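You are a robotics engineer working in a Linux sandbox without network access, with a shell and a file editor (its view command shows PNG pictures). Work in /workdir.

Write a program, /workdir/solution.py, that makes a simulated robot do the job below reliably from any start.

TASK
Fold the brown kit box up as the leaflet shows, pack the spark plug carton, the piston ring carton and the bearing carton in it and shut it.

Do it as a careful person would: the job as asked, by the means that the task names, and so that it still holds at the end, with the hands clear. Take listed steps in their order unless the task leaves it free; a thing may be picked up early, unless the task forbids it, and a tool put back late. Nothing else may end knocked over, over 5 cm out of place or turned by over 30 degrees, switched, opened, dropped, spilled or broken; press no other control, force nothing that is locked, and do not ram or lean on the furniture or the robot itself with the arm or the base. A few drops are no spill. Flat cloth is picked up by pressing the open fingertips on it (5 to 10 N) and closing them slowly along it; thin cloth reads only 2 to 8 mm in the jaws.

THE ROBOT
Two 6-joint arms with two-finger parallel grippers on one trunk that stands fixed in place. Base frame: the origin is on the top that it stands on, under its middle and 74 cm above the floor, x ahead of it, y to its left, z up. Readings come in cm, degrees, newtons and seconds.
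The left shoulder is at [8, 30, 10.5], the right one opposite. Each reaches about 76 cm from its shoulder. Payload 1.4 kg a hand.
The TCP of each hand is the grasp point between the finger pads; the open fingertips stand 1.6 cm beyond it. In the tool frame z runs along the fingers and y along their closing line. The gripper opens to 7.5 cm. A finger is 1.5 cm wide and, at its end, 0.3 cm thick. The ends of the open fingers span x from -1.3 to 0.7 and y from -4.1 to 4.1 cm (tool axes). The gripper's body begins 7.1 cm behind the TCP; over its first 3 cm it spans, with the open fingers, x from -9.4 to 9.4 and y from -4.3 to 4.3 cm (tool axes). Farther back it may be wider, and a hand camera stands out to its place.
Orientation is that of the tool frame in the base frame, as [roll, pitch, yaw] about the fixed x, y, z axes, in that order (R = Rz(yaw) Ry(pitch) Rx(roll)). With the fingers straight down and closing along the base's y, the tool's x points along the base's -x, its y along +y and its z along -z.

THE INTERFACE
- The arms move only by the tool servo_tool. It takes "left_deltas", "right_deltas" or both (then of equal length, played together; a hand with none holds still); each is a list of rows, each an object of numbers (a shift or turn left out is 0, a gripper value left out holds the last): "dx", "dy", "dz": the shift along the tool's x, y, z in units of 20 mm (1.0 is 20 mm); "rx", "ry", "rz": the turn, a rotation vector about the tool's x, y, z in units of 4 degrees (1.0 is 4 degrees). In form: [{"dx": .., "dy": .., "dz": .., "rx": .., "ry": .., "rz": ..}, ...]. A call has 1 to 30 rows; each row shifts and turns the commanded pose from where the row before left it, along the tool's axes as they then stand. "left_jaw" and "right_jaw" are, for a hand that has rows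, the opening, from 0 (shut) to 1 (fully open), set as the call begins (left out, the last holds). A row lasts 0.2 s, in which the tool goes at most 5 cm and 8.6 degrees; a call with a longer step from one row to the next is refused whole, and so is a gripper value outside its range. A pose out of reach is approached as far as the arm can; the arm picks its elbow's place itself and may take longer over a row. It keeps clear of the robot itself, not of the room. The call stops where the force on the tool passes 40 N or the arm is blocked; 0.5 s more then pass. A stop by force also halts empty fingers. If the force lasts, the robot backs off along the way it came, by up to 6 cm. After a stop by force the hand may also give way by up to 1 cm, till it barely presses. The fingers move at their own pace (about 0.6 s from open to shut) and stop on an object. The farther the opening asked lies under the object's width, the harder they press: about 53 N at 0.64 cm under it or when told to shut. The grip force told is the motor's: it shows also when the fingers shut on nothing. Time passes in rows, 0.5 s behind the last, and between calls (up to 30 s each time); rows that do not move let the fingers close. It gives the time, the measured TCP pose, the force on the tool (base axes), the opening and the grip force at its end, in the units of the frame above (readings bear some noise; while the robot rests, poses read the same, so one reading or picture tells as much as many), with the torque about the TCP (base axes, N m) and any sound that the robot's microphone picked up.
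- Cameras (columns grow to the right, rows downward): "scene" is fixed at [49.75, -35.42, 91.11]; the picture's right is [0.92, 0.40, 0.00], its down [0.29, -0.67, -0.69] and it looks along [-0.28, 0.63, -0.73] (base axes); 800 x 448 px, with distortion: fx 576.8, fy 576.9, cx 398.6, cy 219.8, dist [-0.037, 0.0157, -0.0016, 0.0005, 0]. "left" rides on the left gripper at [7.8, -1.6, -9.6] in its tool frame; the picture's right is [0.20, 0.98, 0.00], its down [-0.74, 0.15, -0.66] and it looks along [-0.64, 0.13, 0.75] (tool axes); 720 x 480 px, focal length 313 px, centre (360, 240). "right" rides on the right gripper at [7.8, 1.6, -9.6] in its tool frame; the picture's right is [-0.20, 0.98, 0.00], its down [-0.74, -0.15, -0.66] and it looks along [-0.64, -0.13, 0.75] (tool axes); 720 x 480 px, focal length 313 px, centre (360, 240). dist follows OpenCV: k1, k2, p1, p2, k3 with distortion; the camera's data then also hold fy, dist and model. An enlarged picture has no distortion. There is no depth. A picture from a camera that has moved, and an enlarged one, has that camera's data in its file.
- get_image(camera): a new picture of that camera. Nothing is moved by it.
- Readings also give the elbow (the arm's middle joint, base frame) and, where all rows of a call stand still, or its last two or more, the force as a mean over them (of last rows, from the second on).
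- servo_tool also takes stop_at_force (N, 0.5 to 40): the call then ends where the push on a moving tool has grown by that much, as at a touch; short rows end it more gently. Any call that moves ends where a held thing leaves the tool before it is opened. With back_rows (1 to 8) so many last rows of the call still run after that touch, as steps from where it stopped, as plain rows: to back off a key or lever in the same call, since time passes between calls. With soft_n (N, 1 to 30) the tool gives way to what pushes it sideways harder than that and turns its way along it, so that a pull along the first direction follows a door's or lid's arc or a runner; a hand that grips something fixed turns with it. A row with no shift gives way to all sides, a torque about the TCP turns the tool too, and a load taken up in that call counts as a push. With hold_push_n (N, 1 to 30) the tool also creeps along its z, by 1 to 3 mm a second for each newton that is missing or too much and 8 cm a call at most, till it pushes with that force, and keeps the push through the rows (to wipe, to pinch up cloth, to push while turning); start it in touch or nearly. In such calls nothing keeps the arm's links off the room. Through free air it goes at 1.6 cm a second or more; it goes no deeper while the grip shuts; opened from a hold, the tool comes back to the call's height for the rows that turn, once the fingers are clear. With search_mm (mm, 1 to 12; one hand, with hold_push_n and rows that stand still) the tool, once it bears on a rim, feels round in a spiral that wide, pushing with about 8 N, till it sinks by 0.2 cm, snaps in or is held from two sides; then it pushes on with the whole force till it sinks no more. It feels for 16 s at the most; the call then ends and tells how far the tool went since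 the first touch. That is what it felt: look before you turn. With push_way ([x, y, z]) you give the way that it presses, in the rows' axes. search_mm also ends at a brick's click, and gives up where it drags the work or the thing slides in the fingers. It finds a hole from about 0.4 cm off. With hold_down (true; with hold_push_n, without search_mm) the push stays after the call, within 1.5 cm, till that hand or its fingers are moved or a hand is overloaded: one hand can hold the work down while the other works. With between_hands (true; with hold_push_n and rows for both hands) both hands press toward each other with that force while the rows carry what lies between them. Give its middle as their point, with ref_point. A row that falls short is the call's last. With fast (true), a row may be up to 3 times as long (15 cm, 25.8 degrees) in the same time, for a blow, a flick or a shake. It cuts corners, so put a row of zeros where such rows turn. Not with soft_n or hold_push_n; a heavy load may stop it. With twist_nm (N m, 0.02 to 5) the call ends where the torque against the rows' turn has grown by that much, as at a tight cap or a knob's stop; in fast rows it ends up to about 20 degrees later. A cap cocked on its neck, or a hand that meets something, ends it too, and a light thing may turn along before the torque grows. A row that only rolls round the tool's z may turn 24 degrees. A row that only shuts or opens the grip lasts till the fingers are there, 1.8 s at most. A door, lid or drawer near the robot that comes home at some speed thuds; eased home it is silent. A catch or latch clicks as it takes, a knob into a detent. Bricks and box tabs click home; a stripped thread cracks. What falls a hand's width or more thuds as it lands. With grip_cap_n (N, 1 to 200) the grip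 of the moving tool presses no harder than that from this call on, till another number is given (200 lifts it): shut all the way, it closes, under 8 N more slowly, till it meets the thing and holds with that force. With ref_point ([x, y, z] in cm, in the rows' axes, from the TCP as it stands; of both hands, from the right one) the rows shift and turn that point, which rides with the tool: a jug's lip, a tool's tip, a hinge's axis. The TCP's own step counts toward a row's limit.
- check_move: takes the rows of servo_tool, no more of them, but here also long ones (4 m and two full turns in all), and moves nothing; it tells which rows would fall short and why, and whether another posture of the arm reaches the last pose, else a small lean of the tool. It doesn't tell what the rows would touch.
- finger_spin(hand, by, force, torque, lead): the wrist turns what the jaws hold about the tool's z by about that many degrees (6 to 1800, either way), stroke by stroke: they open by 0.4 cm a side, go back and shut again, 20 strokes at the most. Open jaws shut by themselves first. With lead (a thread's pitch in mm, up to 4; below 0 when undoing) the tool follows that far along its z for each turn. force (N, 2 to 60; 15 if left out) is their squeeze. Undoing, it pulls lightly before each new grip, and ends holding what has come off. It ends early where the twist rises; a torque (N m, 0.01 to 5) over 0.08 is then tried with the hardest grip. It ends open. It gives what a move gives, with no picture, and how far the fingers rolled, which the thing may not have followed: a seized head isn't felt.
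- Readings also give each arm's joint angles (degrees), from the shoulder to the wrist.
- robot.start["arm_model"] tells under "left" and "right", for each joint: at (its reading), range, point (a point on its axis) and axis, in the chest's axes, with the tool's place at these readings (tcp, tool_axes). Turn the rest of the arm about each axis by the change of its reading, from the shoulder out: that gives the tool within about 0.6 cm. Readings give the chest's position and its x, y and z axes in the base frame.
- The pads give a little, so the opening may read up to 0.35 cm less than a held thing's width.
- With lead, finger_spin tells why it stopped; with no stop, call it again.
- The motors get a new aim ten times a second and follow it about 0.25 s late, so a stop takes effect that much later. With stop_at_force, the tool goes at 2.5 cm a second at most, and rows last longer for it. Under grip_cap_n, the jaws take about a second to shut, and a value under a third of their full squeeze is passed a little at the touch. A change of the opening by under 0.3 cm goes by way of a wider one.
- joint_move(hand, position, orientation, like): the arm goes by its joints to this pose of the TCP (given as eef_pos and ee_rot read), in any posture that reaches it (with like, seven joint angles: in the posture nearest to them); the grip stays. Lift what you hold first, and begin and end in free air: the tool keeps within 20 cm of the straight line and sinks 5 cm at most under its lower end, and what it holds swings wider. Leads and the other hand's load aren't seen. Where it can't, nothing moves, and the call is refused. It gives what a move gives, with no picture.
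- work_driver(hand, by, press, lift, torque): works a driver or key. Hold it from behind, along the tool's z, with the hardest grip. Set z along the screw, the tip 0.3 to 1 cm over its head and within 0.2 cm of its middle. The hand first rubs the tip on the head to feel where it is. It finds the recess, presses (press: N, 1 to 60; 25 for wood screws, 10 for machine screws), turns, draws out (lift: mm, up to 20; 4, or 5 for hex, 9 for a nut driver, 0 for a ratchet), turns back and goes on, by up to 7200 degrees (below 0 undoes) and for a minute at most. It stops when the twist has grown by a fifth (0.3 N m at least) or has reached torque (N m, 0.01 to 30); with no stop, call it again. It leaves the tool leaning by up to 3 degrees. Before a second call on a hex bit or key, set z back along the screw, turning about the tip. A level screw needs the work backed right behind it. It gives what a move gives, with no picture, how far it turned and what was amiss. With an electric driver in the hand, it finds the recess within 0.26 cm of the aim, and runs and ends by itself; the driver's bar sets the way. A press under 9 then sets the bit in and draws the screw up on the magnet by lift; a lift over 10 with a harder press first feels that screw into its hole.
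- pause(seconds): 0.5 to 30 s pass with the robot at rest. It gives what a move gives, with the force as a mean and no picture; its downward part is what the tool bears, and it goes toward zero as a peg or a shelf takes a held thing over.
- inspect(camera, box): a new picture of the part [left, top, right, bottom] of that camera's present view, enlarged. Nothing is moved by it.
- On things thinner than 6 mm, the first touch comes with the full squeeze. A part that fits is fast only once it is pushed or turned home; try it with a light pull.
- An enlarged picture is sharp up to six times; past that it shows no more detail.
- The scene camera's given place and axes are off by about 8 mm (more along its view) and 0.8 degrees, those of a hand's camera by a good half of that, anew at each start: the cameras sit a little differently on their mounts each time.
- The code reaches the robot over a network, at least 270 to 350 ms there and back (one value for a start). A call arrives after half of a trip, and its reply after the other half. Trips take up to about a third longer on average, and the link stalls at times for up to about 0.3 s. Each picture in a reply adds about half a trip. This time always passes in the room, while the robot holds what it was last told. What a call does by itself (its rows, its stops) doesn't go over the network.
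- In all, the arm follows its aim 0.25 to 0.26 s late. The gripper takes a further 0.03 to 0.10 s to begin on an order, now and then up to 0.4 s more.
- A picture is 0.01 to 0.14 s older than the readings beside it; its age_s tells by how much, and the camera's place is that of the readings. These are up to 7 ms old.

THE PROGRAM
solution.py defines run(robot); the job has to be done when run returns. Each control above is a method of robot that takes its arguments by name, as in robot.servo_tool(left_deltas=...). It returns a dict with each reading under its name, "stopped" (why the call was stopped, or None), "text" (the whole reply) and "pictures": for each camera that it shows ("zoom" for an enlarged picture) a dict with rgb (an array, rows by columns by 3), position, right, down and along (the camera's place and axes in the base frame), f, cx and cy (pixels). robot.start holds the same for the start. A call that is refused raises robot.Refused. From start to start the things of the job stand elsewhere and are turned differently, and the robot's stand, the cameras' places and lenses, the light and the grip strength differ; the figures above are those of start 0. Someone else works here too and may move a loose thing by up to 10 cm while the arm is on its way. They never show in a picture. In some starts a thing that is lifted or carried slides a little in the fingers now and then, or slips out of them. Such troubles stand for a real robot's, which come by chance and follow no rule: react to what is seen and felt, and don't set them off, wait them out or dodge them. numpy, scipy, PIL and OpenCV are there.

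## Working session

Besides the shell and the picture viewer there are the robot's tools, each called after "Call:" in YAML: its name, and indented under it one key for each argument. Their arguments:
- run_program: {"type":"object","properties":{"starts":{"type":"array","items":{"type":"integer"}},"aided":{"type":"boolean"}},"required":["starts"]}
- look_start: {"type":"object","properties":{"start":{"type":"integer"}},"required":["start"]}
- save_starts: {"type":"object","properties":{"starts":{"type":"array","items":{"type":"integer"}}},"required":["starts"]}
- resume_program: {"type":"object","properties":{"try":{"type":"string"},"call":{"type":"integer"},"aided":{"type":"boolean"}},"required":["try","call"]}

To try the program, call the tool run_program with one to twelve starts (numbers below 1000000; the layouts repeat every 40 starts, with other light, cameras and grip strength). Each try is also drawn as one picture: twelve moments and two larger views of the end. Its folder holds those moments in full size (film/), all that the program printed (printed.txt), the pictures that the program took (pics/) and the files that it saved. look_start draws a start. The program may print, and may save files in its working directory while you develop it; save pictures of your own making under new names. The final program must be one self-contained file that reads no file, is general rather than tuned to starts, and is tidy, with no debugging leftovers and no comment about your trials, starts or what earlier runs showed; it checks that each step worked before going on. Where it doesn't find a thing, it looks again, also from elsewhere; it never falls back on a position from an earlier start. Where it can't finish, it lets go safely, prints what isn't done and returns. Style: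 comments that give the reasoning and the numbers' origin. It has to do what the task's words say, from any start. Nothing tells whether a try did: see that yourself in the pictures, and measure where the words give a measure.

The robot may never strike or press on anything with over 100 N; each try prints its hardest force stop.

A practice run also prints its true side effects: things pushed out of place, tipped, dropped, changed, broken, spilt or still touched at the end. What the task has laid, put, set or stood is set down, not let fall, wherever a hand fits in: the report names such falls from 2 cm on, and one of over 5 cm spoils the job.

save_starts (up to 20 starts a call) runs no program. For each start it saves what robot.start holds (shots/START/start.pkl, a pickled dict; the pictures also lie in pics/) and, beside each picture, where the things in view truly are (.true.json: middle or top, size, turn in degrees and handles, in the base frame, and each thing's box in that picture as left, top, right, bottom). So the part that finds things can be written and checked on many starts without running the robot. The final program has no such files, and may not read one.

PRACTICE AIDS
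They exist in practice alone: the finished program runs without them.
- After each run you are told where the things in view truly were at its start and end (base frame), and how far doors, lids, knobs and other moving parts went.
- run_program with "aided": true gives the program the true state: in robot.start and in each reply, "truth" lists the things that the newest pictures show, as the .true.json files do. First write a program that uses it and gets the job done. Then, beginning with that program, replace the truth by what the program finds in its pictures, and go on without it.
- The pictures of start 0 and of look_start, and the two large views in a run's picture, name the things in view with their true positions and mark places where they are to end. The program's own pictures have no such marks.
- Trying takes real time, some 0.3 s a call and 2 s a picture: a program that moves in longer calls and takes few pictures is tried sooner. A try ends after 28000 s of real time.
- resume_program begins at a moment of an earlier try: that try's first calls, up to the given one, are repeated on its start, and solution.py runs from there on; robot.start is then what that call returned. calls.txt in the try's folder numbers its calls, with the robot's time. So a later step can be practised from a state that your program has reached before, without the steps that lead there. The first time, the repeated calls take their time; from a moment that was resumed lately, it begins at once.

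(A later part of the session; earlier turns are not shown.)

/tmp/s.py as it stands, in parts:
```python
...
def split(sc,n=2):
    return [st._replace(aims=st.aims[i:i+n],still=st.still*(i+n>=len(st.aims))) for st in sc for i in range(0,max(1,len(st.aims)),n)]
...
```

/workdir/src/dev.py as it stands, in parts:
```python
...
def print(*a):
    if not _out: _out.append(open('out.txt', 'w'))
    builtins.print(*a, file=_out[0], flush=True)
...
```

View /workdir/v/a.png

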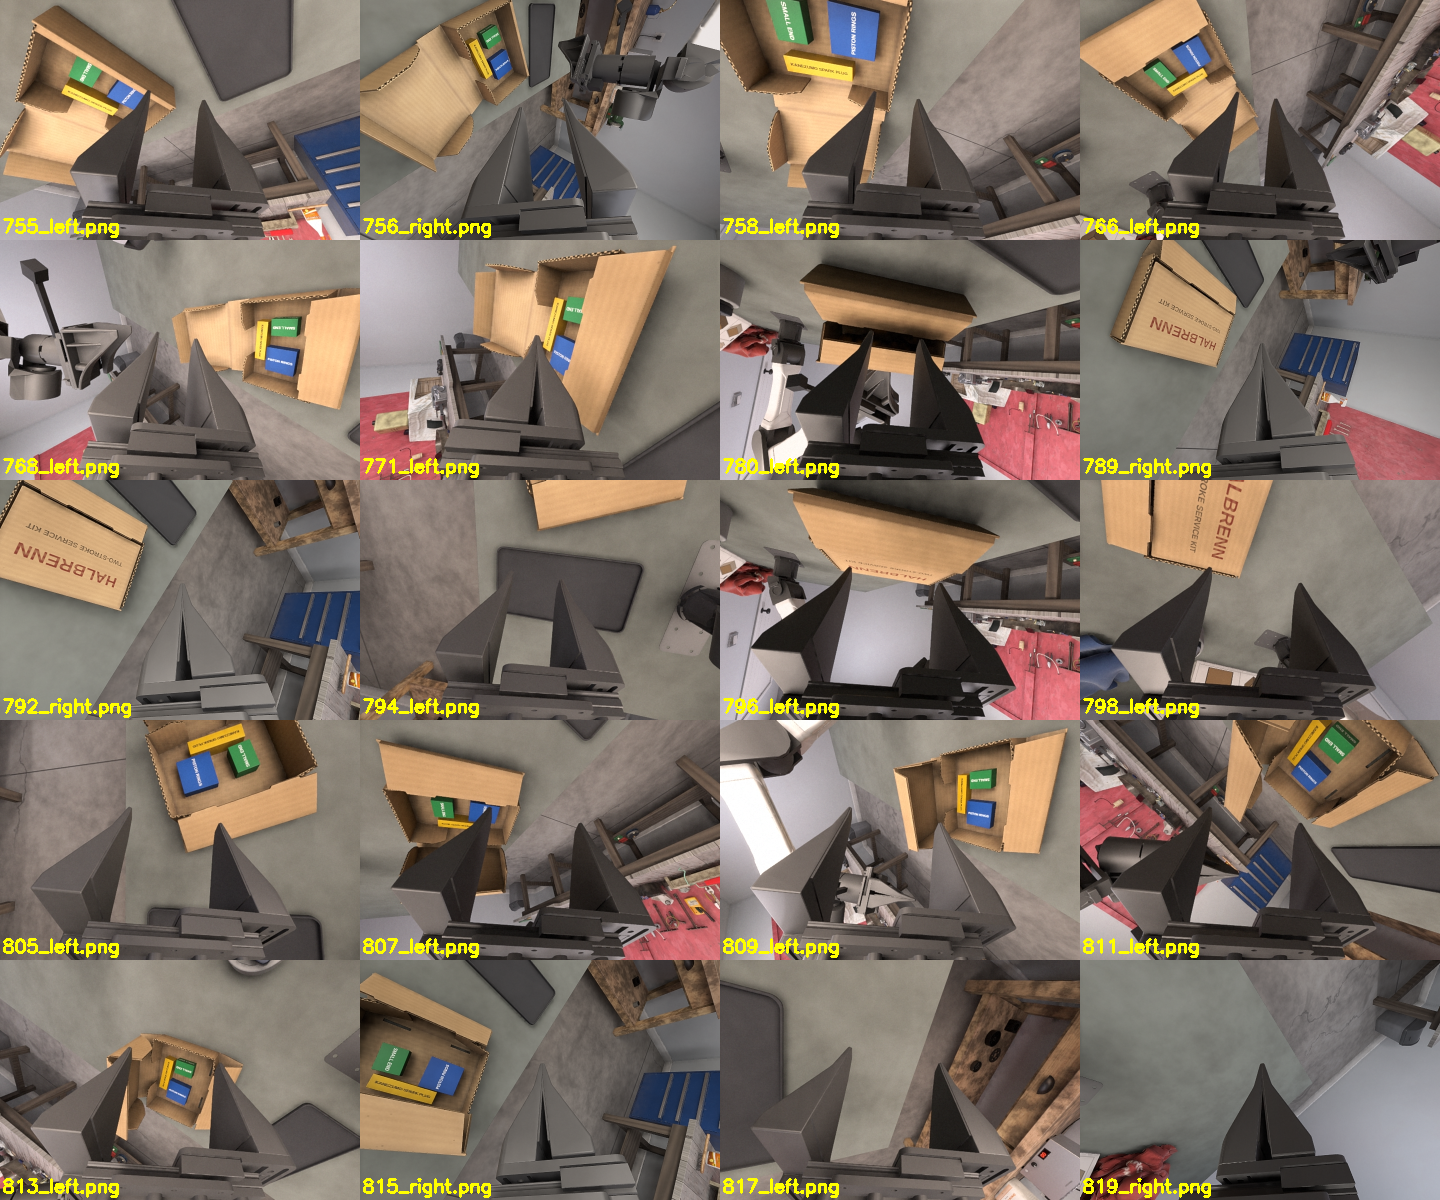

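```bash
cd /workdir && sed -n 400,600p src/f_job.py; cat src/g_run.py; cat src/e_fold.py
```

```text
        source.frame = found.frame @ np.linalg.inv(carton.frame) @ source.frame
        if not self.play(take(hand, source, width + 2.2)[1:], away=()) or arms.opening(hand) < 1.2:
            return False
        opening = arms.opening(hand) + 1.1
        self.play([Step(hand, [berth.at(0, 0, arms.safe_height)])])
        self.wary = not self.wary or self.eyes.glance(hand, self.box) is not None
        if arms.opening(hand) < 1.2:
            return False
        if not self.wary:
            self.play(lay(hand, source, opening))
            return False
        self.cartons[name] = found.at(place_of(berth.frame @ np.linalg.inv(source.frame) @ found.frame))
        steps = lay(hand, berth, opening)
        held = self.play(steps[:2], away=()) and arms.opening(hand) > 1.2
        return self.play(steps[2:], away=()) and held

    def is_packed(self, carton):
        """The wings come down 8.4 cm from the middle, the flap 5.6 cm before it, and the back ears stand 6.4 behind."""
        x, y, _ = apply(np.linalg.inv(self.box.frame), carton.pieces()[0]).T
        return max(abs(x)) < 7.8 and min(y) > -5.1 and max(y) < 5.8

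    def pack(self, name):
        """Goes on till the carton has been laid down and is then seen where it should lie."""
        laid = False
        for attempt in range(9):
            try:
                self.cartons[name] = self.eyes.find_block(self.cartons[name])
            except Trouble:
                if not laid:
                    raise
                # Glare can hide a carton against the card; anywhere else it would have shown.
                print(f"The {name} is not to be seen, but the jaws held it till it lay in the box.")
            if laid and self.is_packed(self.cartons[name]):
                return
            self.look()
            laid = self.transfer(name)
        if not self.is_packed(self.eyes.find_block(self.cartons[name])):
            raise Trouble("it does not come to lie in the box")

    def fold_lid_edges(self):
        """The wings must rest at over 90 degrees to pass inside the sides. The flap is folded less, since it is its
        spring against the front wall that keeps the lid shut; it is lifted first, while no wing is in the way."""
        self.lift_edge("lid flap")
        for name in self.far_first(WINGS):
            self.fold_panel(name, 158, 93)
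        self.fold_panel("lid flap", 112, 52)
        self.check_wings()
        self.lift_back()

    def lift_back(self, level=0):
        """Level is the height of what lies on the box's floor where the other hand holds it down."""
        for attempt in attempts(5, "the back wall does not come off the bench"):
            if self.box.crease("lid flap")[2, 3] > 3.2 - attempt / 4:
                return
            self.work(Task(partial(crease_back, level=level), facing((35, 20), FLIPS, (25, 15)), LAID))

    def check_wings(self):
        """Looks at each wing afresh, and folds it again if it stands out too far to enter the box."""
        for name in WINGS:
            self.look({name: self.box.angles[name]})
            if self.box.angles[name] < 80:
                self.fold_panel(name, 158, 93)
            if self.box.angles[name] < 90:
                self.work(setting(name, 115, 92))

    def swing_lid(self):
        """Raises the lid and, if it is then seen where it should be, closes it. A wing that
        lands on a side stops the lid at 41 degrees, and the box slides 3 cm instead."""
        way = self.make_room(Task(shut_lid, self.untried(facing((20, 35), (0, 20, -20)), "shut"), RAISED))
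        self.failures[way, "shut"] += 1
        if self.play(raise_lid(self.box.at(ORIGIN), *way), self.box.frame, check=True):
            raised = self.box.folded(RAISED)
            blocked = raised.folded({"lid": 41}).at(place_of(raised.frame @ planar(0, -3, 0)))
            self.box = self.eyes.glance(OTHER[way[0]], raised, blocked, self.box, names=["lid"]) or raised
            if self.box.angles["back wall"] > 70:
                free = self.box.angles["lid"] > 50
                steps = close_lid(self.box.at(ORIGIN), *way[:3]) if free else lower_lid(*way[:3])
                self.play(steps, self.box.frame, away=())

    def shut(self):
        """Back wall and lid add up to 180 degrees when the lid lies level; it must do so with the hands off it."""
        shut, *sprung = (dict(zip(BACK, angles))
                         for angles in ((88, 95, 85), (85, 64, 70), (45, 20, 65), (45, 42, 45), (5, 20, 60)))
        self.look({name: self.box.angles[name] for name in BACK})
        for attempt in attempts(6, "the lid does not stay shut"):
            if self.box.angles["back wall"] + self.box.angles["lid"] > 162:  # the flap's edge is inside
                self.work(Task(press_lid, choices(HANDS, FLIPS, (0, 20, -20)), shut))
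            else:
                if attempt > 1:
                    self.check_wings()
                self.lift_back(level=CARTONS["spark plug carton"].size[2])
                self.swing_lid()
                self.look(shut, *sprung)
            if self.box.angles["back wall"] + self.box.angles["lid"] > 176:
                self.fix_angles({**shut, **dict.fromkeys(WINGS, 92)})
                return

    def return_tray(self):
        """Pushes the shut box out of the tray's way, if need be, and slides the tray back to where it stood."""
        if self.tray_home is None:
            return
        self.tray = self.eyes.find_block(self.tray)
        way = [self.tray.at(place) for place in tray_way(self.tray, self.tray_home)]
        for attempt in range(4):
            places = self.box.place - np.arange(0, 50, 2)[:, None] * Y * SIDE[self.tray_hand]
            gaps = vec(*(min(tray.distance(self.box.at(place).edge_points()).min() for tray in way)
                         for place in places))
            if gaps[0] > 3:
                break
            self.look(places=self.slide(shove, choices(HANDS, FLIPS), places[:np.argmax(gaps > 5) + 1]))
        self.move_tray(self.tray_home)

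    def steps(self):
        return [("find the things and make room", self.clear_bench),
                ("raise the sides", self.raise_sides),
                ("fold the ears in", self.fold_ears),
                ("roll the front wall over and lock it", self.lock_front),
                ("fold the lid's wings and flap", self.fold_lid_edges),
                *((f"pack the {name}", partial(self.pack, name)) for name in BERTHS),
                ("shut the lid", self.shut),
                ("put the tray back", self.return_tray)]


def run(robot):
    """Does the steps in turn. If one cannot be done, it lets go and tells what is left."""
    arms = Arms(robot)
    steps = Job(arms, Eyes(arms)).steps()
    try:
        while steps:
            steps[0][1]()
            del steps[0]
    except (Trouble, robot.Refused) as trouble:
        print(f"Stopped: {trouble}. Not done: {'; '.join(name for name, _ in steps)}.")
        arms.back_off()
    for hand in HANDS:
        with suppress(Trouble, robot.Refused):
            arms.park(hand)


# ---------------------------------------------------------------- hand movements at the box

DOWN = np.diag([-1.0, 1, -1])
# An aim is a pose of the TCP and the force to push with there, at a point of the tool.
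# A script is a list of steps: each sets the opening and the grip, goes through its
# aims at step cm a row, rests for still rows, and settles if it is exact.
Aim = namedtuple("Aim", "pose force point")
Step = namedtuple("Step", "hand aims jaw grip step still exact", defaults=(None, None, 2.0, 0, False))


class Hold:
    """A hand in a frame: fingers down, closing along its x, the camera toward one end of its y (flip),
    tipped toward -y by tilt. A lean is toward +x."""

    def __init__(self, frame, flip, tilt=0):
        self.frame, self.flip, self.tilt = frame, flip, tilt

    def at(self, x, y, z, lean=0, finger=0, push=(0, 0, 0)):
        """Puts the point of the tips' line that lies finger cm from its middle at (x, y, z)."""
        axes = rot(Y, lean) @ rot(X, self.tilt) @ rot(Z, -90 * self.flip) @ DOWN
        # The tips are 1.2 cm wide, and a tipped hand leads with a corner.
        point = vec(-0.6 * self.flip * np.sign(self.tilt), finger * self.flip, TIP)
        return Aim(self.frame @ pose(axes, vec(x, y, z) - axes @ point), self.frame[:3, :3] @ push, point)

    def along(self, angle, radius, y=0, **rest):
        """The fingers along a panel that is folded by angle, their tips radius from its crease."""
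        return self.at(radius * cos(angle), y, radius * sin(angle), 90 - angle, **rest)


def postures(aims, frames, hand):
    """Joint aims (frames, aims, 6) for aims that are given in each of these frames."""
    poses, forces, points = map(np.array, zip(*aims))
    frames = np.array(frames)
    q = joints(frames[:, None] @ poses, hand)
    loaded = forces.any(1)
    if loaded.any():
        forces = np.einsum("fij,aj->fai", frames[:, :3, :3], forces[loaded])
        q[:, loaded] += give(q[:, loaded].reshape(-1, 6), hand, forces.reshape(-1, 3),
                             np.tile(points[loaded], (len(frames), 1))).reshape(len(frames), -1, 6)
    return q


def script_room(script, frames, card=np.zeros((0, 3))):
    """The least room that the arms have in a list of steps, for each frame it could be played in.
    A hand that pushes is checked both where it is and where it is aimed."""
    frames, room = np.array(frames), np.full(len(frames), 9.0)
    held = {hand: np.tile(joints(parked(hand), hand), (2, len(frames), 1)) for hand in HANDS}
    for hand, aims, *_ in script:
        aims = aims[:-1:3] + aims[-1:]
        for loaded in (0, 1):
            fit = room > 0
            if not aims or not fit.any():
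                continue
            q = postures([aim._replace(force=aim.force * loaded) for aim in aims], frames[fit], hand)
            held[hand][loaded, fit], q = q[:, -1], q.reshape(-1, 6)
            other = held[OTHER[hand]][loaded, fit].repeat(len(aims), 0)
            gaps = np.minimum(own_room(q, hand, loaded), arms_gap({hand: q, OTHER[hand]: other}))
            if loaded:
                # The robot takes itself for blocked when it trails its aim by 15 cm.
                places = frames[fit, None, :3] @ vec(*(aim.pose[:, 3:] for aim in aims))
                trail = np.linalg.norm(link_frames(q, hand)[:, 6, :, 3] - places.reshape(-1, 3), axis=1)
                gaps = np.minimum(gaps, 15 - trail)
            else:
                # Card gives way, and the balls are some 5 mm too large: a touch counts as just enough room.
                points = (card @ frames[fit, :3, :3].transpose(0, 2, 1) + frames[fit, None, :3, 3]).repeat(len(aims), 0)
                gaps = np.minimum(gaps, 1.8 + 1.5 * wrist_gap(q, hand, points))
            room[fit] = np.minimum(room[fit], gaps.reshape(fit.sum(), -1).min(1))
    return room


def moved(aim, by, force=None):
    return Aim(by @ aim.pose, by[:3, :3] @ aim.force if force is None else force, aim.point)


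def chain(*parts):
    """Where a run of panels ends in a crease's frame; each is given by its length and its angle to the bench."""
    return sum(length * vec(cos(angle), 0, sin(angle)) for length, angle in parts)


def pinch_up(box, hand, flip, tilt, y, name):
    """Lifts a flat panel to about 22 degrees. One fingertip pins the card 1.5 cm inside the crease, the other
    comes along the bench to the panel's cut edge and takes it up as the hand tips inward about the first.
    The hand presses hard only once the tips have slid, since a hard pressed tip that slides jolts the arm.
    They slide under a grip of three times their friction, and hold under one too light for the inner tip to slip."""
    hold, x, press = Hold(box.crease(name), flip, tilt), -1.5, 28
    width = WIDTHS[name] * cos(box.angles[name]) - x - 0.2

    def pressed(opening, force, outer_share):
        aim = hold.at(x, y, 0.05, 3, -opening / 2, -force * Z)
        return aim._replace(point=vec(0, (outer_share - 0.5) * opening * flip, TIP))

    return [Step(hand, [hold.at(x, y, 3.5, 3, -OPEN / 2)], jaw=OPEN),
            Step(hand, [hold.at(x, y, 0.2, 3, -OPEN / 2), pressed(OPEN, 17, 0.35)], step=1, still=1),
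            Step(hand, [pressed(width, 17, 0.35)], jaw=width - 0.35, grip=20, still=5),
            Step(hand, [pressed(width, press, 0.3)], step=1),
            Step(hand, [], jaw=0, grip=15, still=2),
            Step(hand, [hold.at(x, y, 0.05, -lean, -width / 2, -press * Z) for lean in range(0, 41, 8)], step=1),
            Step(hand, [hold.at(x, y, 0.2, -30, -OPEN / 2)], jaw=OPEN, still=1),
            Step(hand, [hold.at(x, y, 4, -15, -OPEN / 2)])]


def scoop(box, hand, flip, tilt, y, name):
    """Takes hold of a panel that is only just lifted. The outer finger goes deep under its edge,
    clear of the bench, and wedges it up as the jaws shut."""
    hold, opening, lean = Hold(CREASES[name], flip, tilt), 3.0, 36
    edge, _, high = apply(np.linalg.inv(CREASES[name]) @ box.panels[name] @ CREASES[name], WIDTHS[name] * X)
    depth = min(2.8, high / cos(lean))
    x, z = edge - depth * sin(lean) - 0.5, high - depth * cos(lean) - 0.1

    def at(x, z):
        return hold.at(x, y, max(z, 0.4), lean, opening / 2)

    return [Step(hand, [at(edge + 1.2, max(4, high + 1))], jaw=opening),
            Step(hand, [at(edge + 1.2, z)], step=1.5, exact=True),
            Step(hand, [at(x, z)], step=0.6),
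            Step(hand, [hold.at(x - 0.5, y, z + 0.5, lean)], jaw=0, grip=35, step=0.4, still=3)]


def grip_wall(box, hand, flip, tilt, y, name):
    """Takes a standing panel from above, the fingertips 2.3 cm from its crease."""
    hold, angle = Hold(box.crease(name), flip, tilt), box.angles[name]
    return [Step(hand, [hold.along(angle, WIDTHS[name] + 2.5, y)], jaw=3.5),
            Step(hand, [hold.along(angle + 3, 2.3, y)]),
            Step(hand, [], jaw=0, grip=45, still=3)]


def crease_over(box, hand, flip, tilt, y, name, top):
    """Folds a panel over to top and holds it there for 5 s, while the crease sets; it then springs back by a third
    and 17 degrees. Past upright the hand also bears down, or the crease would lift the box instead of bending."""
    hold, angle, width = Hold(box.crease(name), flip, tilt), box.angles[name], WIDTHS[name]
    taking, rest = (scoop if angle < 45 else grip_wall)(box, hand, flip, tilt, y, name), 0.68 * top - 17
    return taking + [
        Step(hand, [hold.along(a, 2.3, y, push=vec(1, 0, min(0, 80 - a) / 12))
                    for a in np.linspace(max(54, angle), top, 10)], still=24),
        Step(hand, [hold.along(a, 2.5, y) for a in np.linspace(top, rest + 20, 5)]),
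        Step(hand, [hold.along(rest + 8, 3, y)], jaw=4, still=1),
        Step(hand, [hold.along(rest + 2, width + 2.5, y)])]


def set_wall(box, hand, flip, tilt, y, name, angle):
    """Leads a panel that is creased already to a slightly different angle."""
    hold = Hold(box.crease(name), flip, tilt)
    return grip_wall(box, hand, flip, tilt, y, name) + [
        Step(hand, [hold.along(angle, 2.3, y, push=-3 * Z)], still=2),
        Step(hand, [hold.along(angle, 2.3, y)], jaw=3.5, still=1),
        Step(hand, [hold.along(angle, 8, y)])]


def pin(hand, y, flip, heading, lean, level=0):
    """Three steps: over a point of the box's middle line, down on it with 21 N, and up again. The hand leans
    toward a heading, away from the other. Its fingers widen to one side, so their tips stand to the other."""
    hold = Hold(planar(0, y, heading), flip)
    over, touch, press = (hold.at(0, 1.6 * flip, level + z, lean, push=-force * Z)
                          for z, force in ((8, 0), (0.6, 0), (0.3, 21)))
    return [Step(hand, [over], jaw=0.5, step=3),
            Step(hand, [touch, press], step=1.5),
            Step(hand, [touch, over], step=3)]


def wipe_ear(box, hand, flip, lean, name, top):
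    """While the other hand pins the box down, one fingertip sweeps an ear round its upright crease, 4.2 cm out on its
    6 cm. The tip goes low, but rises with the ear, which swings upward as its side leans out."""
    s, e = np.sign(PANELS[name][1])
    side = box.angles[PANELS[name][0]]
    hold, radius, opening = Hold(np.eye(4), e, -42 * e), 4.2, 4.5

    def at(angle, z=0, force=0):
        x = HALF_WIDTH - radius * sin(angle) + (0.3 + 3 * cos(side)) * max(cos(angle), 0)
        z += np.interp(angle, (-5, 50, 110), (1.1, 1.9, 1.4)) + radius * cos(side) * max(sin(angle), 0)
        return hold.at(s * x, e * (HALF_DEPTH + radius * cos(angle)), z, s * np.interp(angle, (50, 100), (8, 0)),
                       s * opening / 2, force * vec(-s * cos(angle), -e * sin(angle), 0))

    start = min(box.angles[name], 60) - 24
    *down, up = pin(OTHER[hand], 14 if e < 0 else -9.5, flip, -90 * e, lean)
    return down + [
        Step(hand, [at(start, 6.5)], jaw=opening),
        Step(hand, [at(start)], exact=True),
        Step(hand, [at(a, force=1 + a / 80) for a in np.linspace(start + 20, top, 10)], step=1.5, still=16),
        Step(hand, [at(110), at(80), at(65), at(65, 6)]), up]


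def lead_front(box, hand, flip, tilt):
    """Takes the inner wall and leads the front wall up by it, to 75 degrees; it then rests at about 45."""
    hold = Hold(CREASES["front wall"], flip, tilt)
    *down, up = pin(OTHER[hand], 4, -flip, 90, 42)

    def at(wall, curl, force=0, along=2.9):
        place = chain((WALL, wall), (WIDTHS["wall top"], wall + curl / 4), (along, wall + curl))
        return hold.at(*place, 90 - wall - curl, push=force * vec(-1, 0, -0.3))

    return down + scoop(box, hand, flip, tilt, 0, "inner wall") + [
        Step(hand, [at(*angles, 5) for angles in np.linspace((5, 50), (75, 25), 7)], still=12),
        Step(hand, [at(56, 25, 3), at(40, 25)]),
        Step(hand, [], jaw=3.5, still=1),
        Step(hand, [at(42, 25, along=7.5)]), up]


def crease_top(box, hand, flip, tilt, y):
    """The wall top is too narrow to fold by itself, so the jaws clamp it together with the inner wall, their tips
    at its crease. They turn to 138 degrees, pressing the front wall down; the crease then rests at about 60."""
    hold, wall = Hold(CREASES["front wall"], flip, tilt), box.angles["front wall"]
    inner = sum(box.angles[name] for name in FRONT)
    start = max(wall + 8, inner - 17)

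    def at(wall, angle, force=0, out=0):
        return hold.at(*chain((WALL + 0.05, wall), (out, inner)) + y * Y, 90 - angle, push=-force * Z)

    return [Step(hand, [at(wall, inner, out=7.5)], jaw=3.5),
            Step(hand, [at(wall, start, out=1), at(wall - 2, start)], step=1.5, exact=True),
            Step(hand, [], jaw=0, grip=200, still=3),
            Step(hand, [at(*each) for each in np.linspace((wall - 4, start + 12, 2), (8, 138, 8.6), 7)], still=18),
            Step(hand, [at(20, 136, 4), at(34, 132, 2), at(28, 98)]),
            Step(hand, [], jaw=3, still=1),
            Step(hand, [hold.at(3, y, 9.5, -10)])]


def seat_tabs(hand, hold):
    """Tabs and slots match to about 1 mm. The hardest grip squeezes the tabs a little beyond the slots,
    and a grip of 9 N lets them back over them. It also lets the fingers slide down the walls,
    and their friction takes the inner wall along."""
    def at(z, weight):
        return hold.at(0.2, 0, z, finger=0.5, push=(-4.5, 0, -weight))

    return [Step(hand, [at(1.2, 0)], jaw=0, grip=200, step=1, still=5),
            Step(hand, [at(0.5, 24)], jaw=0, grip=9, step=0.6, still=3),
            Step(hand, [at(0.5, 2)], step=1),
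            Step(hand, [hold.at(-0.3, 0, 1.2)], jaw=3, grip=40, still=2),
            Step(hand, [hold.at(-0.3, 0, 8.5)])]


def roll_front(box, hand, flip, tilt):
    """The outer fingertip raises the front wall and keeps it against the ears, while the inner one comes down behind
    the inner wall and folds it in. Walls that stand so already, with their tabs on the floor, are just taken again."""
    hold, push = Hold(CREASES["front wall"], flip, tilt), 9
    *down, up = pin(OTHER[hand], 4.3, -flip, 90, 53)

    def at(lean, opening, radius=3.6, wall=90, push=push, weight=2):
        return hold.at(*chain((radius, wall), (0.2, wall - 90)), lean, opening / 2,
                       chain((push, wall + 90), (weight, -90)))

    def before(x, z, lean=56):
        return hold.at(x, 0, z, lean, OPEN / 2)

    if box.angles["front wall"] > 80:
        steps = [Step(hand, [hold.at(-0.5, 0, 8.5)], jaw=3.4), Step(hand, [hold.at(-0.5, 0, 1.5)], step=1.5)]
    else:
        steps = [Step(hand, [before(9, 9, 20), before(11, 5)], jaw=OPEN),
                 Step(hand, [before(8, 1.5), before(5, 0.6), before(3.4, 0.6)]),
                 Step(hand, [at(56, OPEN, wall=wall, push=push * wall / 90) for wall in range(30, 91, 15)], step=1.5),
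                 Step(hand, [at(38, 5)], jaw=5, grip=40, step=1),
                 Step(hand, [at(20, 3.4)], jaw=3.4, step=1),
                 Step(hand, [at(5, 3.4, 3.1, weight=3), at(0, 3.4, 1.2, weight=10)], step=1)]
    return down + steps + seat_tabs(hand, hold) + [up]


LID = WIDTHS["lid"]
LAID, RAISED = dict(zip(BACK, (16, 0, 62))), dict(zip(BACK, (90, 58)))


def behind_lid(flip, tilt, wall, lid, along=9.5, off=0.3, force=2, inward=0):
    """Shut fingertips at the lid's outer face, along cm from its crease, with back wall and lid at these angles."""
    angle = wall + lid
    return Hold(CREASES["back wall"], flip, tilt).at(
        *chain((WALL, wall), (along, angle), (off, angle - 90)), np.clip(195 - angle, 42, 62),
        push=chain((force, angle + 90), (inward, 180)))


def before_flap(y, z, force=0):
    """Fingertips that point at the flap from the front, 45 degrees down."""
    return Hold(np.eye(4), -1, 45).at(0, y - 0.95, z - 0.74, push=force * Y)


def flap_edge(box):
    return apply(box.panels["lid flap"], (0, 29.5, 0))[1:]


def crease_back(box, hand, flip, tilt, pin_flip, lean, level):
    """Takes the flap and leads the back wall up by it, to 54 degrees, with a pull that spares the lid's own crease.
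    The wrist cannot follow so far, so the flap opens a little and is folded again afterwards. The lid is left
    at 15 degrees: low enough to pack over, high enough for a finger to get under."""
    hold, start = Hold(CREASES["back wall"], flip, tilt), [box.angles[name] for name in BACK]
    *down, up = pin(OTHER[hand], 3.6, pin_flip, -90, lean, level)

    def at(wall, lid, flap, pull=0, along=2.6):
        place = chain((WALL, wall), (LID, wall + lid), (along, wall + lid + flap))
        return hold.at(*place, 90 - wall - lid - flap, push=chain((pull, wall + 45)))

    return down + grip_wall(box, hand, flip, tilt, 0, "lid flap") + [
        Step(hand, [at(*each) for each in np.linspace((*start, 0), (54, 12, 45, 3), 7)], still=10),
        Step(hand, [at(35, 5, 70, 1), at(15, -3, 108)], still=10),
        Step(hand, [at(15, -3, 72)]),
        Step(hand, [], jaw=3.5, still=1),
        Step(hand, [at(15, 0, 62, along=7)]), up]


def raise_lid(box, hand, flip, tilt, front_tilt):
    """Shut fingertips push the lid over from behind, as near to the back wall as they can get, while the other hand
    presses on the front wall so that the box stays put. At the end that hand has let go, so a wing that misses
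    the box cannot be crushed, and waits before the flap."""
    at, other, lid = partial(behind_lid, flip, tilt), OTHER[hand], box.angles["lid"]
    on_front = partial(Hold(pose(rot(Z, 90)), flip, front_tilt).at, lean=-60)
    wall, bend = max(box.angles["back wall"], 11 - 0.7 * lid), np.clip(lid + 9, 25, 60)
    along, (y, z) = np.interp(wall + lid, (20, 60), (10.5, 5)), flap_edge(box.folded(RAISED))
    start = at(wall, lid, along, 2.4, 0)
    steps = [Step(hand, [moved(start, planar(0, 5, 0)), start], jaw=0),
             Step(hand, [at(*each) for each in np.linspace((wall, lid, along), (90, bend, min(along + 2, 9.5)), 5)]
                  + [at(91, max(bend, 42))])]
    if wall + lid < 125:
        steps = [Step(other, [on_front(-5.2, 0, 9)], jaw=0),
                 Step(other, [on_front(-5.2, 0, 6), on_front(-5.2, 0, 5.7, push=(2, 0, -14))], step=1.5, still=1),
                 *steps,
                 Step(other, [on_front(-5.2, 0, 6.2), on_front(-11, 0, 7.5)])]
    return steps + [Step(hand, [at(90, 60)], step=1, still=1), Step(other, [before_flap(y - 4, z - 1)], jaw=4)]


def lower_lid(hand, flip, tilt):
    """Lets a raised lid sink back on the fingertips, so that it does not spring."""
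    at = partial(behind_lid, flip, tilt, force=0)
    return [Step(hand, [at(angle, 30) for angle in range(90, 14, -15)] + [at(5, 20), at(5, 20, 17)])]


def tuck_flap(box, hand):
    """Bends the flap in by its edge, till that hangs behind the inner wall (y = -6, 5.5 cm high)."""
    y, z = flap_edge(box) - (0, 1)
    return [Step(hand, [before_flap(y - 4, z), before_flap(y - 1.2, z)], exact=True),
            Step(hand, [before_flap(y, z), before_flap(y / 2 - 2.4, z / 4 + 5.25, 2.5), before_flap(-4.6, 7, 4.5)],
                 step=1)]


def press_lid(box, hand, flip, tilt):
    """Presses the lid 2 degrees past level and holds it there for 3 s, so that its crease sets."""
    at = partial(behind_lid, flip, tilt)
    return [Step(hand, [at(90, 75, off=3, force=0)], jaw=0),
            Step(hand, [at(90, 92, force=8, inward=1.5)], step=1, still=14),
            Step(hand, [at(90, 90, off=1, force=0), at(90, 90, off=8, force=0)])]


def close_lid(box, hand, flip, tilt):
    """The other hand bends the flap in and keeps it so till its edge is down behind the front wall."""
    return tuck_flap(box, OTHER[hand]) + [
        Step(hand, [behind_lid(flip, tilt, 87, 85, force=7, inward=2.5)], step=1),
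        Step(OTHER[hand], [before_flap(-9, 7.5)])] + press_lid(box, hand, flip, tilt)[1:]


def shut_lid(box, hand, flip, tilt, front_tilt):
    return raise_lid(box, hand, flip, tilt, front_tilt) + close_lid(box.folded(RAISED), hand, flip, tilt)


def slide(gripping, frames):
    """Takes hold of a thing in three steps and slides it through these frames, against 1 to 2 N of friction."""
    over, onto, grip = gripping
    hand, held = onto.hand, onto.aims[-1]
    ways = headings(np.array(frames)[:, :3] @ held.pose[:, 3])
    return [step._replace(aims=[moved(aim, frames[0]) for aim in step.aims]) for step in gripping] + [
        Step(hand, [moved(held, frame, 1.5 * way) for frame, way in zip(frames, ways)], step=2.5, still=1),
        Step(hand, [moved(held, frames[-1], 0 * Z)], jaw=3, still=1),
        Step(hand, [moved(over.aims[0], frames[-1])])]


def slide_box(box, hand, flip, tilt, name, frames):
    return slide(grip_wall(box, hand, flip, tilt, 0, name), frames)


def slide_tray(hand, flip, tilt, spot, frames):
    """The rim stands only 6 mm over the tray's floor, so the inner fingertip rests on that as the jaws shut."""
    hold = Hold(planar(*spot), flip, tilt)
    return slide([Step(hand, [hold.at(0, 0, 4)], jaw=3.2),
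                  Step(hand, [hold.at(0, 0, 0.35, push=-4 * Z)], step=1.2),
                  Step(hand, [], jaw=0, grip=200, still=3)], frames)


def headings(points):
    """The way that a track runs at each of its points; it fades where the track stands still."""
    ways = np.gradient(points, axis=0)
    return ways / np.hypot(np.linalg.norm(ways, axis=1), 0.3)[:, None]


def drag(hand, flip, tilt, spot, frames):
    """Slides the flat blank through these frames under the open fingertips. They hold on it with a friction of
    about 1, and it on the bench with about 0.5. They stand abreast, so that the pull lifts neither."""
    press, ways = 14, headings(frames[:, :3] @ vec(*spot, 0, 1))
    x, y, _ = np.einsum("fij,fi->j", frames[:, :3, :3], ways)
    hold = Hold(planar(*spot, atan2(y, x) + 90), flip, tilt)
    over, touch, down = (hold.at(0, 0, z, push=-force * Z) for z, force in ((4, 0), (CARD, 0), (CARD, press)))
    return [Step(hand, [moved(over, frames[0])], jaw=OPEN),
            Step(hand, [moved(aim, frames[0]) for aim in (touch, down)]),
            Step(hand, [moved(down, frame, press * (0.5 * way - Z)) for frame, way in zip(frames, ways)],
                 step=1.5, still=2),
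            Step(hand, [moved(aim, frames[-1]) for aim in (touch, over)])]


def shove(hand, flip, frames):
    """Pushes the shut box along by its front wall; two fingertips wide apart keep it from turning."""
    hold = Hold(np.eye(4), flip, 35 - 10 * flip)
    aims = [hold.at(0, -11, 8), hold.at(0, -11, 2), hold.at(0, -8.1, 2)]
    return [Step(hand, [moved(aim, frames[0]) for aim in aims], jaw=OPEN),
            Step(hand, [moved(aims[2], frame) for frame in frames]
                 + [moved(aim, frames[-1]) for aim in aims[::-1]], step=1.5)]


def take(hand, hold, opening):
    """The fingertips go to 3 mm over the tray's floor."""
    return [Step(hand, [hold.at(0, 0, 6.5)], jaw=OPEN, exact=True),
            Step(hand, [hold.at(0, 0, 3.2)], jaw=opening, exact=True),
            Step(hand, [hold.at(0, 0, 0.7)], step=1.2, exact=True),
            Step(hand, [], jaw=0, grip=25, still=5),
            Step(hand, [hold.at(0, 0, 7.5)], step=1.5)]


def lay(hand, hold, opening):
    """The carton is eased down till the soft arm leans on it a little; only then do the jaws open."""
    return [Step(hand, [hold.at(0, 0, 7.5), hold.at(0, 0, 3.4)], exact=True),
            Step(hand, [hold.at(0, 0, 0.35)], step=0.8, still=1),
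            Step(hand, [], jaw=opening, still=2),
            Step(hand, [hold.at(0, 0, 7.5)], step=1.5)]
```

```bash
cd /workdir && python3 - <<'E'
import cv2,glob,numpy as np,os
fs=['runs/071_start276/pics/%s.png'%n for n in ('747_left','755_left','756_right','758_left','766_left','768_left')]
ims=[]
for f in fs:
    im=cv2.imread(f)
    cv2.putText(im,os.path.basename(f),(2,470),0,0.8,(0,255,255),2)
    ims.append(im)
cv2.imwrite('v/a.png',np.vstack([np.hstack(ims[i:i+2]) for i in range(0,len(ims),2)]))
E
```

```text
(no output)
```

View /workdir/v/a.png

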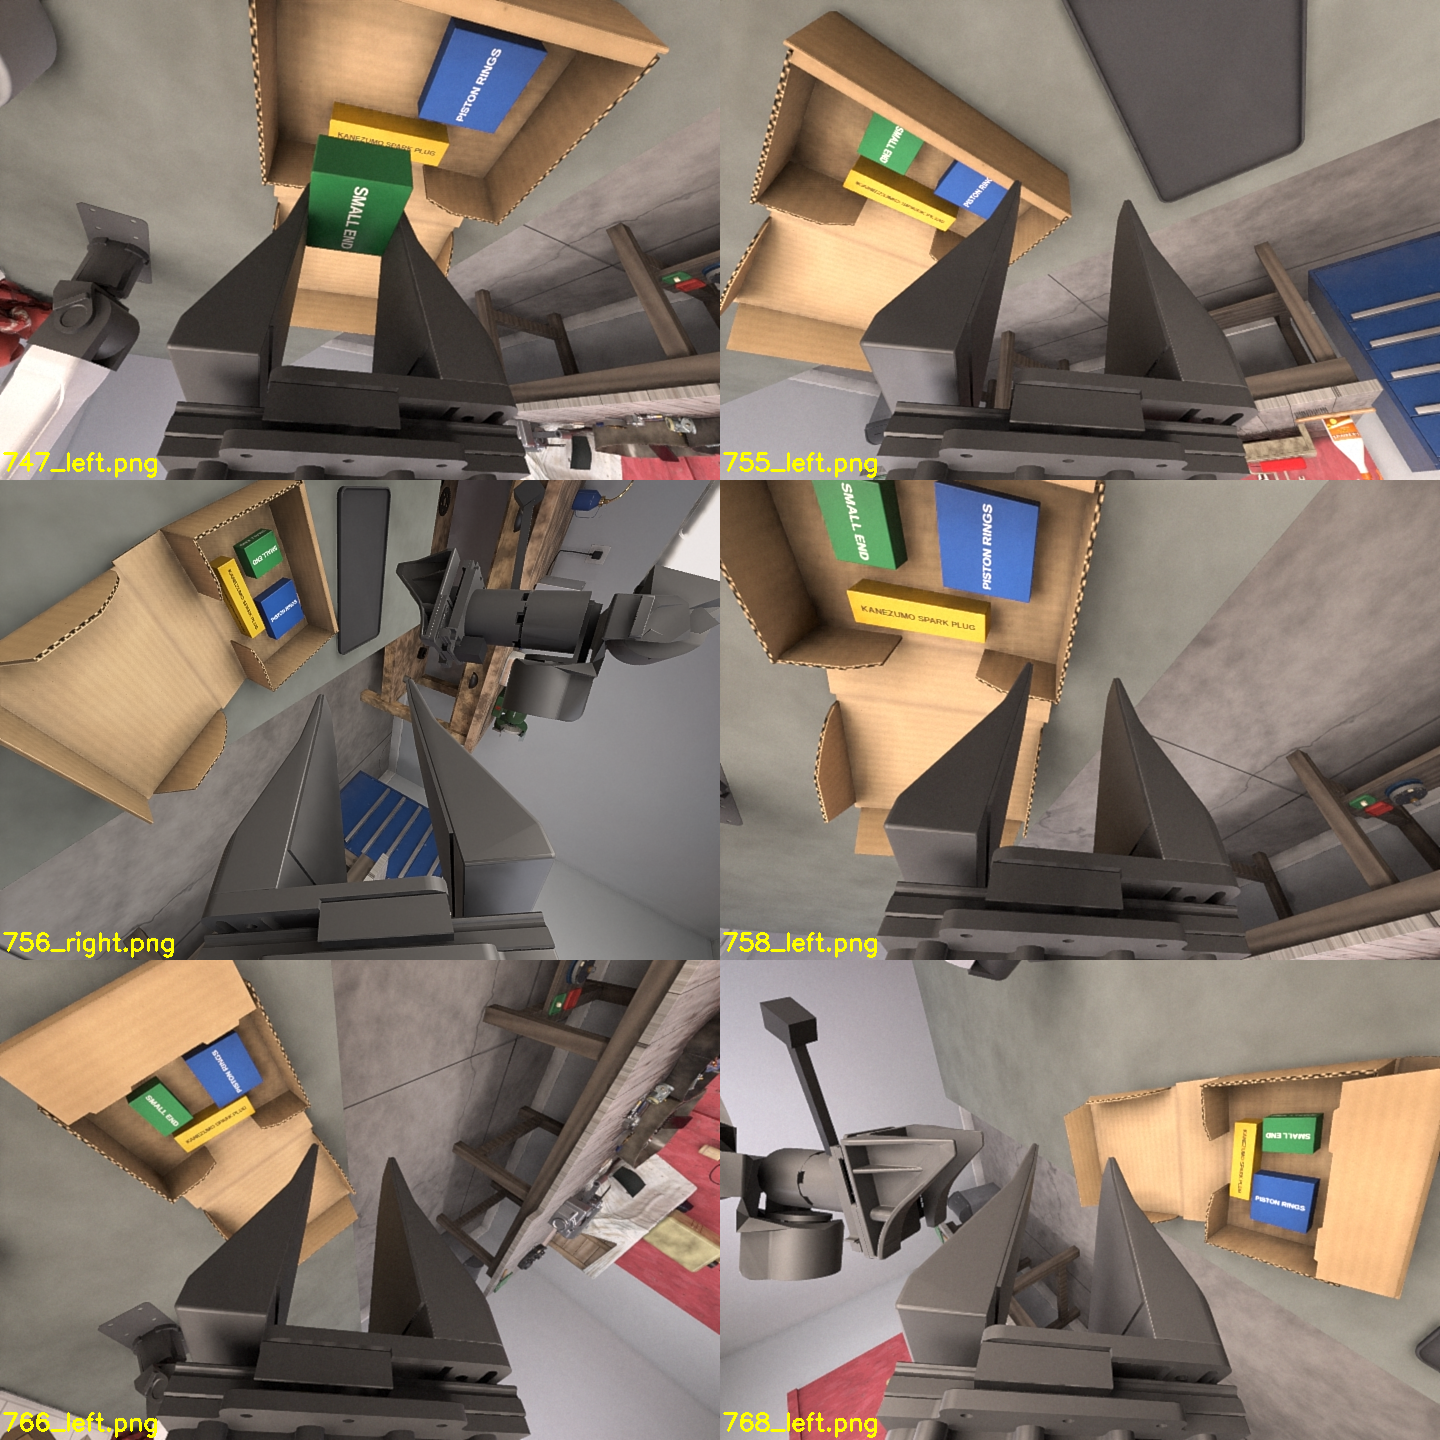

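```bash
cd /workdir && cat src/dev.py; cat mk; python3 - <<'E'
import glob,os
calls=[l.split() for l in open('runs/071_start276/calls.txt')]
gi=[c for c in calls if c[-1]=='get_image']
fs=sorted(glob.glob('runs/071_start276/pics/*.png'))
print(len(gi),len(fs),calls[:3])
for c,f in list(zip(gi[::-1],fs[::-1]))[22:34]: print(c,os.path.basename(f))
E
```

```text
# ---- development only
import pickle, builtins, time, traceback, base64, types
np.set_printoptions(precision=1, suppress=True, linewidth=200)
P = globals().get('P', {})
_out = []
def print(*a):
    if not _out: _out.append(open('out.txt', 'w'))
    builtins.print(*a, file=_out[0], flush=True)
short = lambda n: ''.join(w[0] for w in n.split()) if n != 'lid' else n
fm = lambda v, d=1: str(np.round(v, d).tolist()).replace(' ', '').replace('.0,', ',').replace('.0]', ']')
class Spy:
    def __init__(s, robot):
        s.r, s.start, s.Refused, s.truth, s.log, s.local, s.fresh, s.looks = robot, robot.start, robot.Refused, {}, [], type(robot).__name__ == 'Sim', {}, []
        s.note('start', robot.start, {})
    n = property(lambda s: len(s.log) - 1 + P.get('call', 0))
    def note(s, name, r, k):
        if 'left_eef_pos' in r: s.last = r
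        s.now = {t['name'].replace('brown kit box ', ''): t for t in r.get('truth', [])}; s.truth.update(s.now); s.fresh.update(s.now if name == 'get_image' else {})
        s.log.append(dict(name=name, read={k: v for k, v in s.last.items() if k not in ('pictures', 'truth', 'text')}, truth=s.now, pics={c: {k: v for k, v in (p or {}).items() if k != 'rgb'} for c, p in r['pictures'].items()}))
        extra = [l for l in r['text'].split('\n') if l and not l.startswith(('clock', 'left_', 'right_', 'chest', 'left joints', 'right joints', 'stops so'))]
        if extra and name == 'servo_tool': print('  !', s.n, [e[:160] for e in extra])
        return r
    def __getattr__(s, name): return lambda **k: s.note(name, getattr(s.r, name)(**k), k)
    G = np.eye(4)
    def place(s, n): t = s.truth[n]; return place_of(s.G @ planar(*t['centre'][:2], t['yaw']))
    def box(s): return Box(s.place('brown kit box'), {n: s.truth[n]['now'] for n in FOLDS if n in s.truth})
NAMES = dict(black='spares tray', yellow='spark plug carton', blue='piston ring carton', green='bearing carton')
class DevEyes(Eyes):
    def picture(e, hand):
        v = super().picture(hand); v.n = e.s.n; v.read = e.s.log[-1]['read']; v.truth = e.s.now; return v
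    def match(e, view, guesses, names, spreads=(0, 12)):
        rec = dict(n=view.n, hand=view.hand, state=e.state.copy(), cov=e.covariance.copy(), guesses=[(g.place, g.angles) for g in guesses], names=list(names), spreads=spreads, read=view.read, grey=view.grey, truth=view.truth, G=e.s.G)
        f = super().match(view, guesses, names, spreads)
        if not e.__dict__.get('quiet'):
            e.s.looks.append(dict(rec, fit=f and (f.box.place, f.box.angles, f.state))); e.tags.append(view.hand[0] + ('%d/%d' % (100 * f.borne.sum() / f.seen.sum(), f.seen.sum()) + '?' * len(doubtful(f, names)) if f else '-'))
        return f
    def search_box(e, box, views):
        e.quiet = 1; b = super().search_box(box, views); e.quiet = 0; print(e.s.n, 'search', fm(b.place)); return b
    def judge(e, b, tag, names):
        s = e.s; o = [s.n, tag, *e.tags, fm(b.place)]; e.tags = []; bad = False
        if 'brown kit box' in s.fresh:
            t = s.box(); d = b.place - t.place; d[2] = wrap(d[2]); o += ['d' + fm(d)]; bad = np.hypot(*d[:2]) > (1.2 if s.G[0, 3] else 2.5) or abs(d[2]) > 4
            for n in FOLDS:
                if n in s.fresh:
                    m = abs(b.angles[n] - t.angles[n])
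                    if n in names or m > 5: o += ['%s=%.0f(%.0f)' % (short(n), b.angles[n], t.angles[n])]
                    bad |= m > (40 if n in ('wall top', 'inner wall') else 14)
            if bad:
                o += ['WRONG']
                if P.get('fix'): b = Box(t.place, {**b.angles, **{n: t.angles[n] for n in FOLDS if n in s.fresh}})
        else: o += ['%s=%.0f' % (short(n), b.angles[n]) for n in names]
        if tag == 'look' or names or bad: print(*o)
        return b
    def find_box(e, guesses, names=(), count=1):
        e.s.fresh = {}; e.tags = []
        try: b = super().find_box(guesses, names, count)
        except Trouble as t:
            print('LOST', t, *e.tags)
            if not P.get('fix'): raise
            b = guesses[0]
        return e.judge(b, 'look', names)
    def glance(e, hand, *g, **k):
        e.s.fresh = {}; e.tags = []; b = super().glance(hand, *g, **k)
        if not b: print(e.s.n, 'GLANCE fails')
        return b and (e.judge(b, 'glance', BACK) if g[1:] else b)
class TrueEyes(DevEyes):
    def picture(e, hand):
        e.s.get_image(camera=hand); v = View.__new__(View); v.lens = e.lenses[hand]; v.camera = e.arms.pose(hand) @ v.lens.mount; v.free = v.lens.past_gripper(OPEN); return v
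    def find_box(e, guesses, names=(), count=1):
        e.tags = []; used = {}
        for k in range(min(count, 2)): e.view_of(guesses[0].edge_points()[EDGE_CREASE == 0][::5], swung_by(names)[EDGE_PANEL[EDGE_CREASE == 0][::5]] + .15, [HANDS[k]] if count > 1 else HANDS, used)
        b = e.s.box(); print(e.s.n, 'look', fm(b.place), *['%s=%.0f' % (short(n), b.angles[n]) for n in names]); return b
    def glance(e, hand, *g, **k): return e.s.box()
    def find_all(e):
        e.survey(); return e.s.box(), TRAY.at(e.s.place('spares tray')), {n: c.at(e.s.place(n)) for n, c in CARTONS.items()}
class DevJob(Job):
    def make_room(j, task):
        w = super().make_room(task); script = task.script; f = getattr(script, 'func', script)
        print(j.s.n, '>', f.__name__, short(getattr(script, 'keywords', {}).get('name', '')), *w, 'room %.1f' % script_room(script(j.box.at(ORIGIN), *w), [j.box.frame], j.box.at(ORIGIN).standing(task.outcome))[0]); return w
    def move_box(j, goal): print(j.s.n, 'move box to', fm(goal)); super().move_box(goal)
    def move_tray(j, goal): print(j.s.n, 'move tray to', fm(goal)); super().move_tray(goal)
    def look(j, *a, **k):
        if j.s.local and a and list(a[0].values()) == [24]: j.s.r.fold({n: 22 for n in a[0]}, j.s.r.d.eq_active[-1])
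        if 'places' in k: print(j.s.n, 'to', fm(k['places'][-1], 0))
        super().look(*a, **k); j.keep()
    def keep(j):
        e = j.eyes; j.kept[j.s.n] = dict(state=e.state.copy(), cov=e.covariance.astype('f4'), greys=dict(e.greys), lenses={h: vars(l) for h, l in e.lenses.items()}, box=(j.box.place, j.box.angles), tray=j.tray.place, home=j.tray_home, front=j.tray_hand, cartons={n: c.place for n, c in j.cartons.items()}, G=j.s.G, step=j.step)
_spot, _run = spot, run
def run(robot):
    global spot, sag
    s = Spy(robot); K = P.get('kept') and pickle.loads(base64.b64decode(P['kept']))
    if s.local: sag = lambda q: 0
    a = Arms(s); E = TrueEyes if s.local else DevEyes
    if s.local or K:
        s.start = dict(s.start, pictures={h: dict(rgb=np.zeros((480, 720, 3)), f=313, cx=360, cy=240, position=apply(a.sent[h], (7.8, -1.6 * SIDE[h], -9.6)), **{k: a.sent[h][:3, :3] @ v for k, v in dict(right=(.2 * SIDE[h], .98, 0), down=(-.74, .15 * SIDE[h], -.66), along=(-.64, .13 * SIDE[h], .75)).items()}) for h in HANDS})
    e = E(a); j = DevJob(a, e); e.s = j.s = s; e.tags = []; j.kept = {}
    def spot(view, block, spread, *least):
        n = NAMES[block.colour]; f = block.at(s.place(n)) if s.local else _spot(view, block, spread, *least); d = ''
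        if f and n in s.now and not s.local: d = f.place - s.place(n); d[2] = wrap(d[2], 90 if block.colour == 'blue' else 180); d = 'd' + fm(d)
        print(s.n, 'spot', block.colour, fm(f.place) if f else 'NONE', d, *(['z', s.now[n]['centre'][2], s.now[n].get('tilt', '')] if n in s.now else [])); return f
    if K:
        e.believe(K['state'], K['cov'].astype(float) + 1e-6 * np.eye(59)); e.greys = K['greys']; e.first_pictures = {h: [0] * 7 for h in HANDS}
        for h in HANDS: vars(e.lenses[h]).update(K['lenses'][h])
        j.box, j.tray, j.tray_home, j.tray_hand, s.G = Box(*K['box']), TRAY.at(K['tray']), K['home'], K['front'], K['G']; j.cartons = {n: CARTONS[n].at(p) for n, p in K['cartons'].items()}; j.keep_above([j.box])
        if K['step'] > 3: e.locked = {**dict(zip(FRONT, (89.5, 84, 95))), **dict.fromkeys((*SIDES, 'left front ear', 'right front ear'), 90.3)}
    elif P.get('first'):
        j.box, j.tray, j.cartons = e.find_all(); j.tray_hand = 'left' if j.tray.place[1] > j.box.place[1] else 'right'
    try:
        j.step = P.get('first', K['step'] if K else 0)
        if 'exp' in globals(): exp(s, a, j)
        for j.step, (name, step) in list(enumerate(j.steps()))[j.step:P.get('last', 99) + 1]:
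            print('==', j.step, name, 'call', s.n, 'clock', round(s.last['clock']))
            try: step()
            except Trouble as t:
                if not P.get('go') or j.step == 0: raise
                print('TROUBLE', t); a.back_off()
            if j.step == 0 and 'brown kit box' in s.truth and not s.local: s.G = j.box.frame @ np.linalg.inv(s.box().frame); print('errors', fm(e.state[:18]), fm(e.state[18:36]))
            if s.local and s.r.__dict__.get('clicked'): s.r.d.eq_active[-3:] = True
        print('DONE')
    except Exception as t:
        print('TROUBLE', t if isinstance(t, Trouble) else '|'.join(l.strip() for l in traceback.format_exc().split('\n') if '^^' not in l)[-330:]); a.back_off()
    finally:
        if not s.local: pickle.dump(dict(log=s.log, looks=s.looks, kept=j.kept, lenses={h: vars(l) for h, l in e.lenses.items()}, call=P.get('call', 0)), open('log.pkl', 'wb'))
    for h in HANDS:
        with suppress(Trouble): a.park(h)
    s.get_image(camera='scene')
    print('END clock', round(s.last['clock']), *['%s=%.0f' % (short(k), t['now']) for k, t in s.truth.items() if 'now' in t])
#!/bin/bash
# mk 'P dict' [exp.py] [out]: development build;  mk final
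cd /workdir
if [ "$1" = final ]; then cat src/[a-g]_*.py > solution.py; else (cat src/[a-g]_*.py; echo "P = {**globals().get('P', {}), **dict($1)}"; cat src/dev.py ${2:-/dev/null}) > ${3:-solution.py}; fi
164 167 [['1', '3.3', 's', 'servo_tool'], ['2', '3.6', 's', 'get_image'], ['3', '5.8', 's', 'servo_tool']]
['708', '1788.1', 's', 'get_image'] 768_left.png
['706', '1780.3', 's', 'get_image'] 766_left.png
['698', '1767.3', 's', 'get_image'] 758_left.png
['696', '1749.6', 's', 'get_image'] 756_right.png
['695', '1748.8', 's', 'get_image'] 755_left.png
['687', '1735.3', 's', 'get_image'] 747_left.png
['678', '1717.3', 's', 'get_image'] 738_left.png
['675', '1708.8', 's', 'get_image'] 735_right.png
['673', '1705.2', 's', 'get_image'] 733_left.png
['671', '1701.4', 's', 'get_image'] 731_left.png
['663', '1687.3', 's', 'get_image'] 722_left.png
['654', '1673.3', 's', 'get_image'] 713_left.png
```

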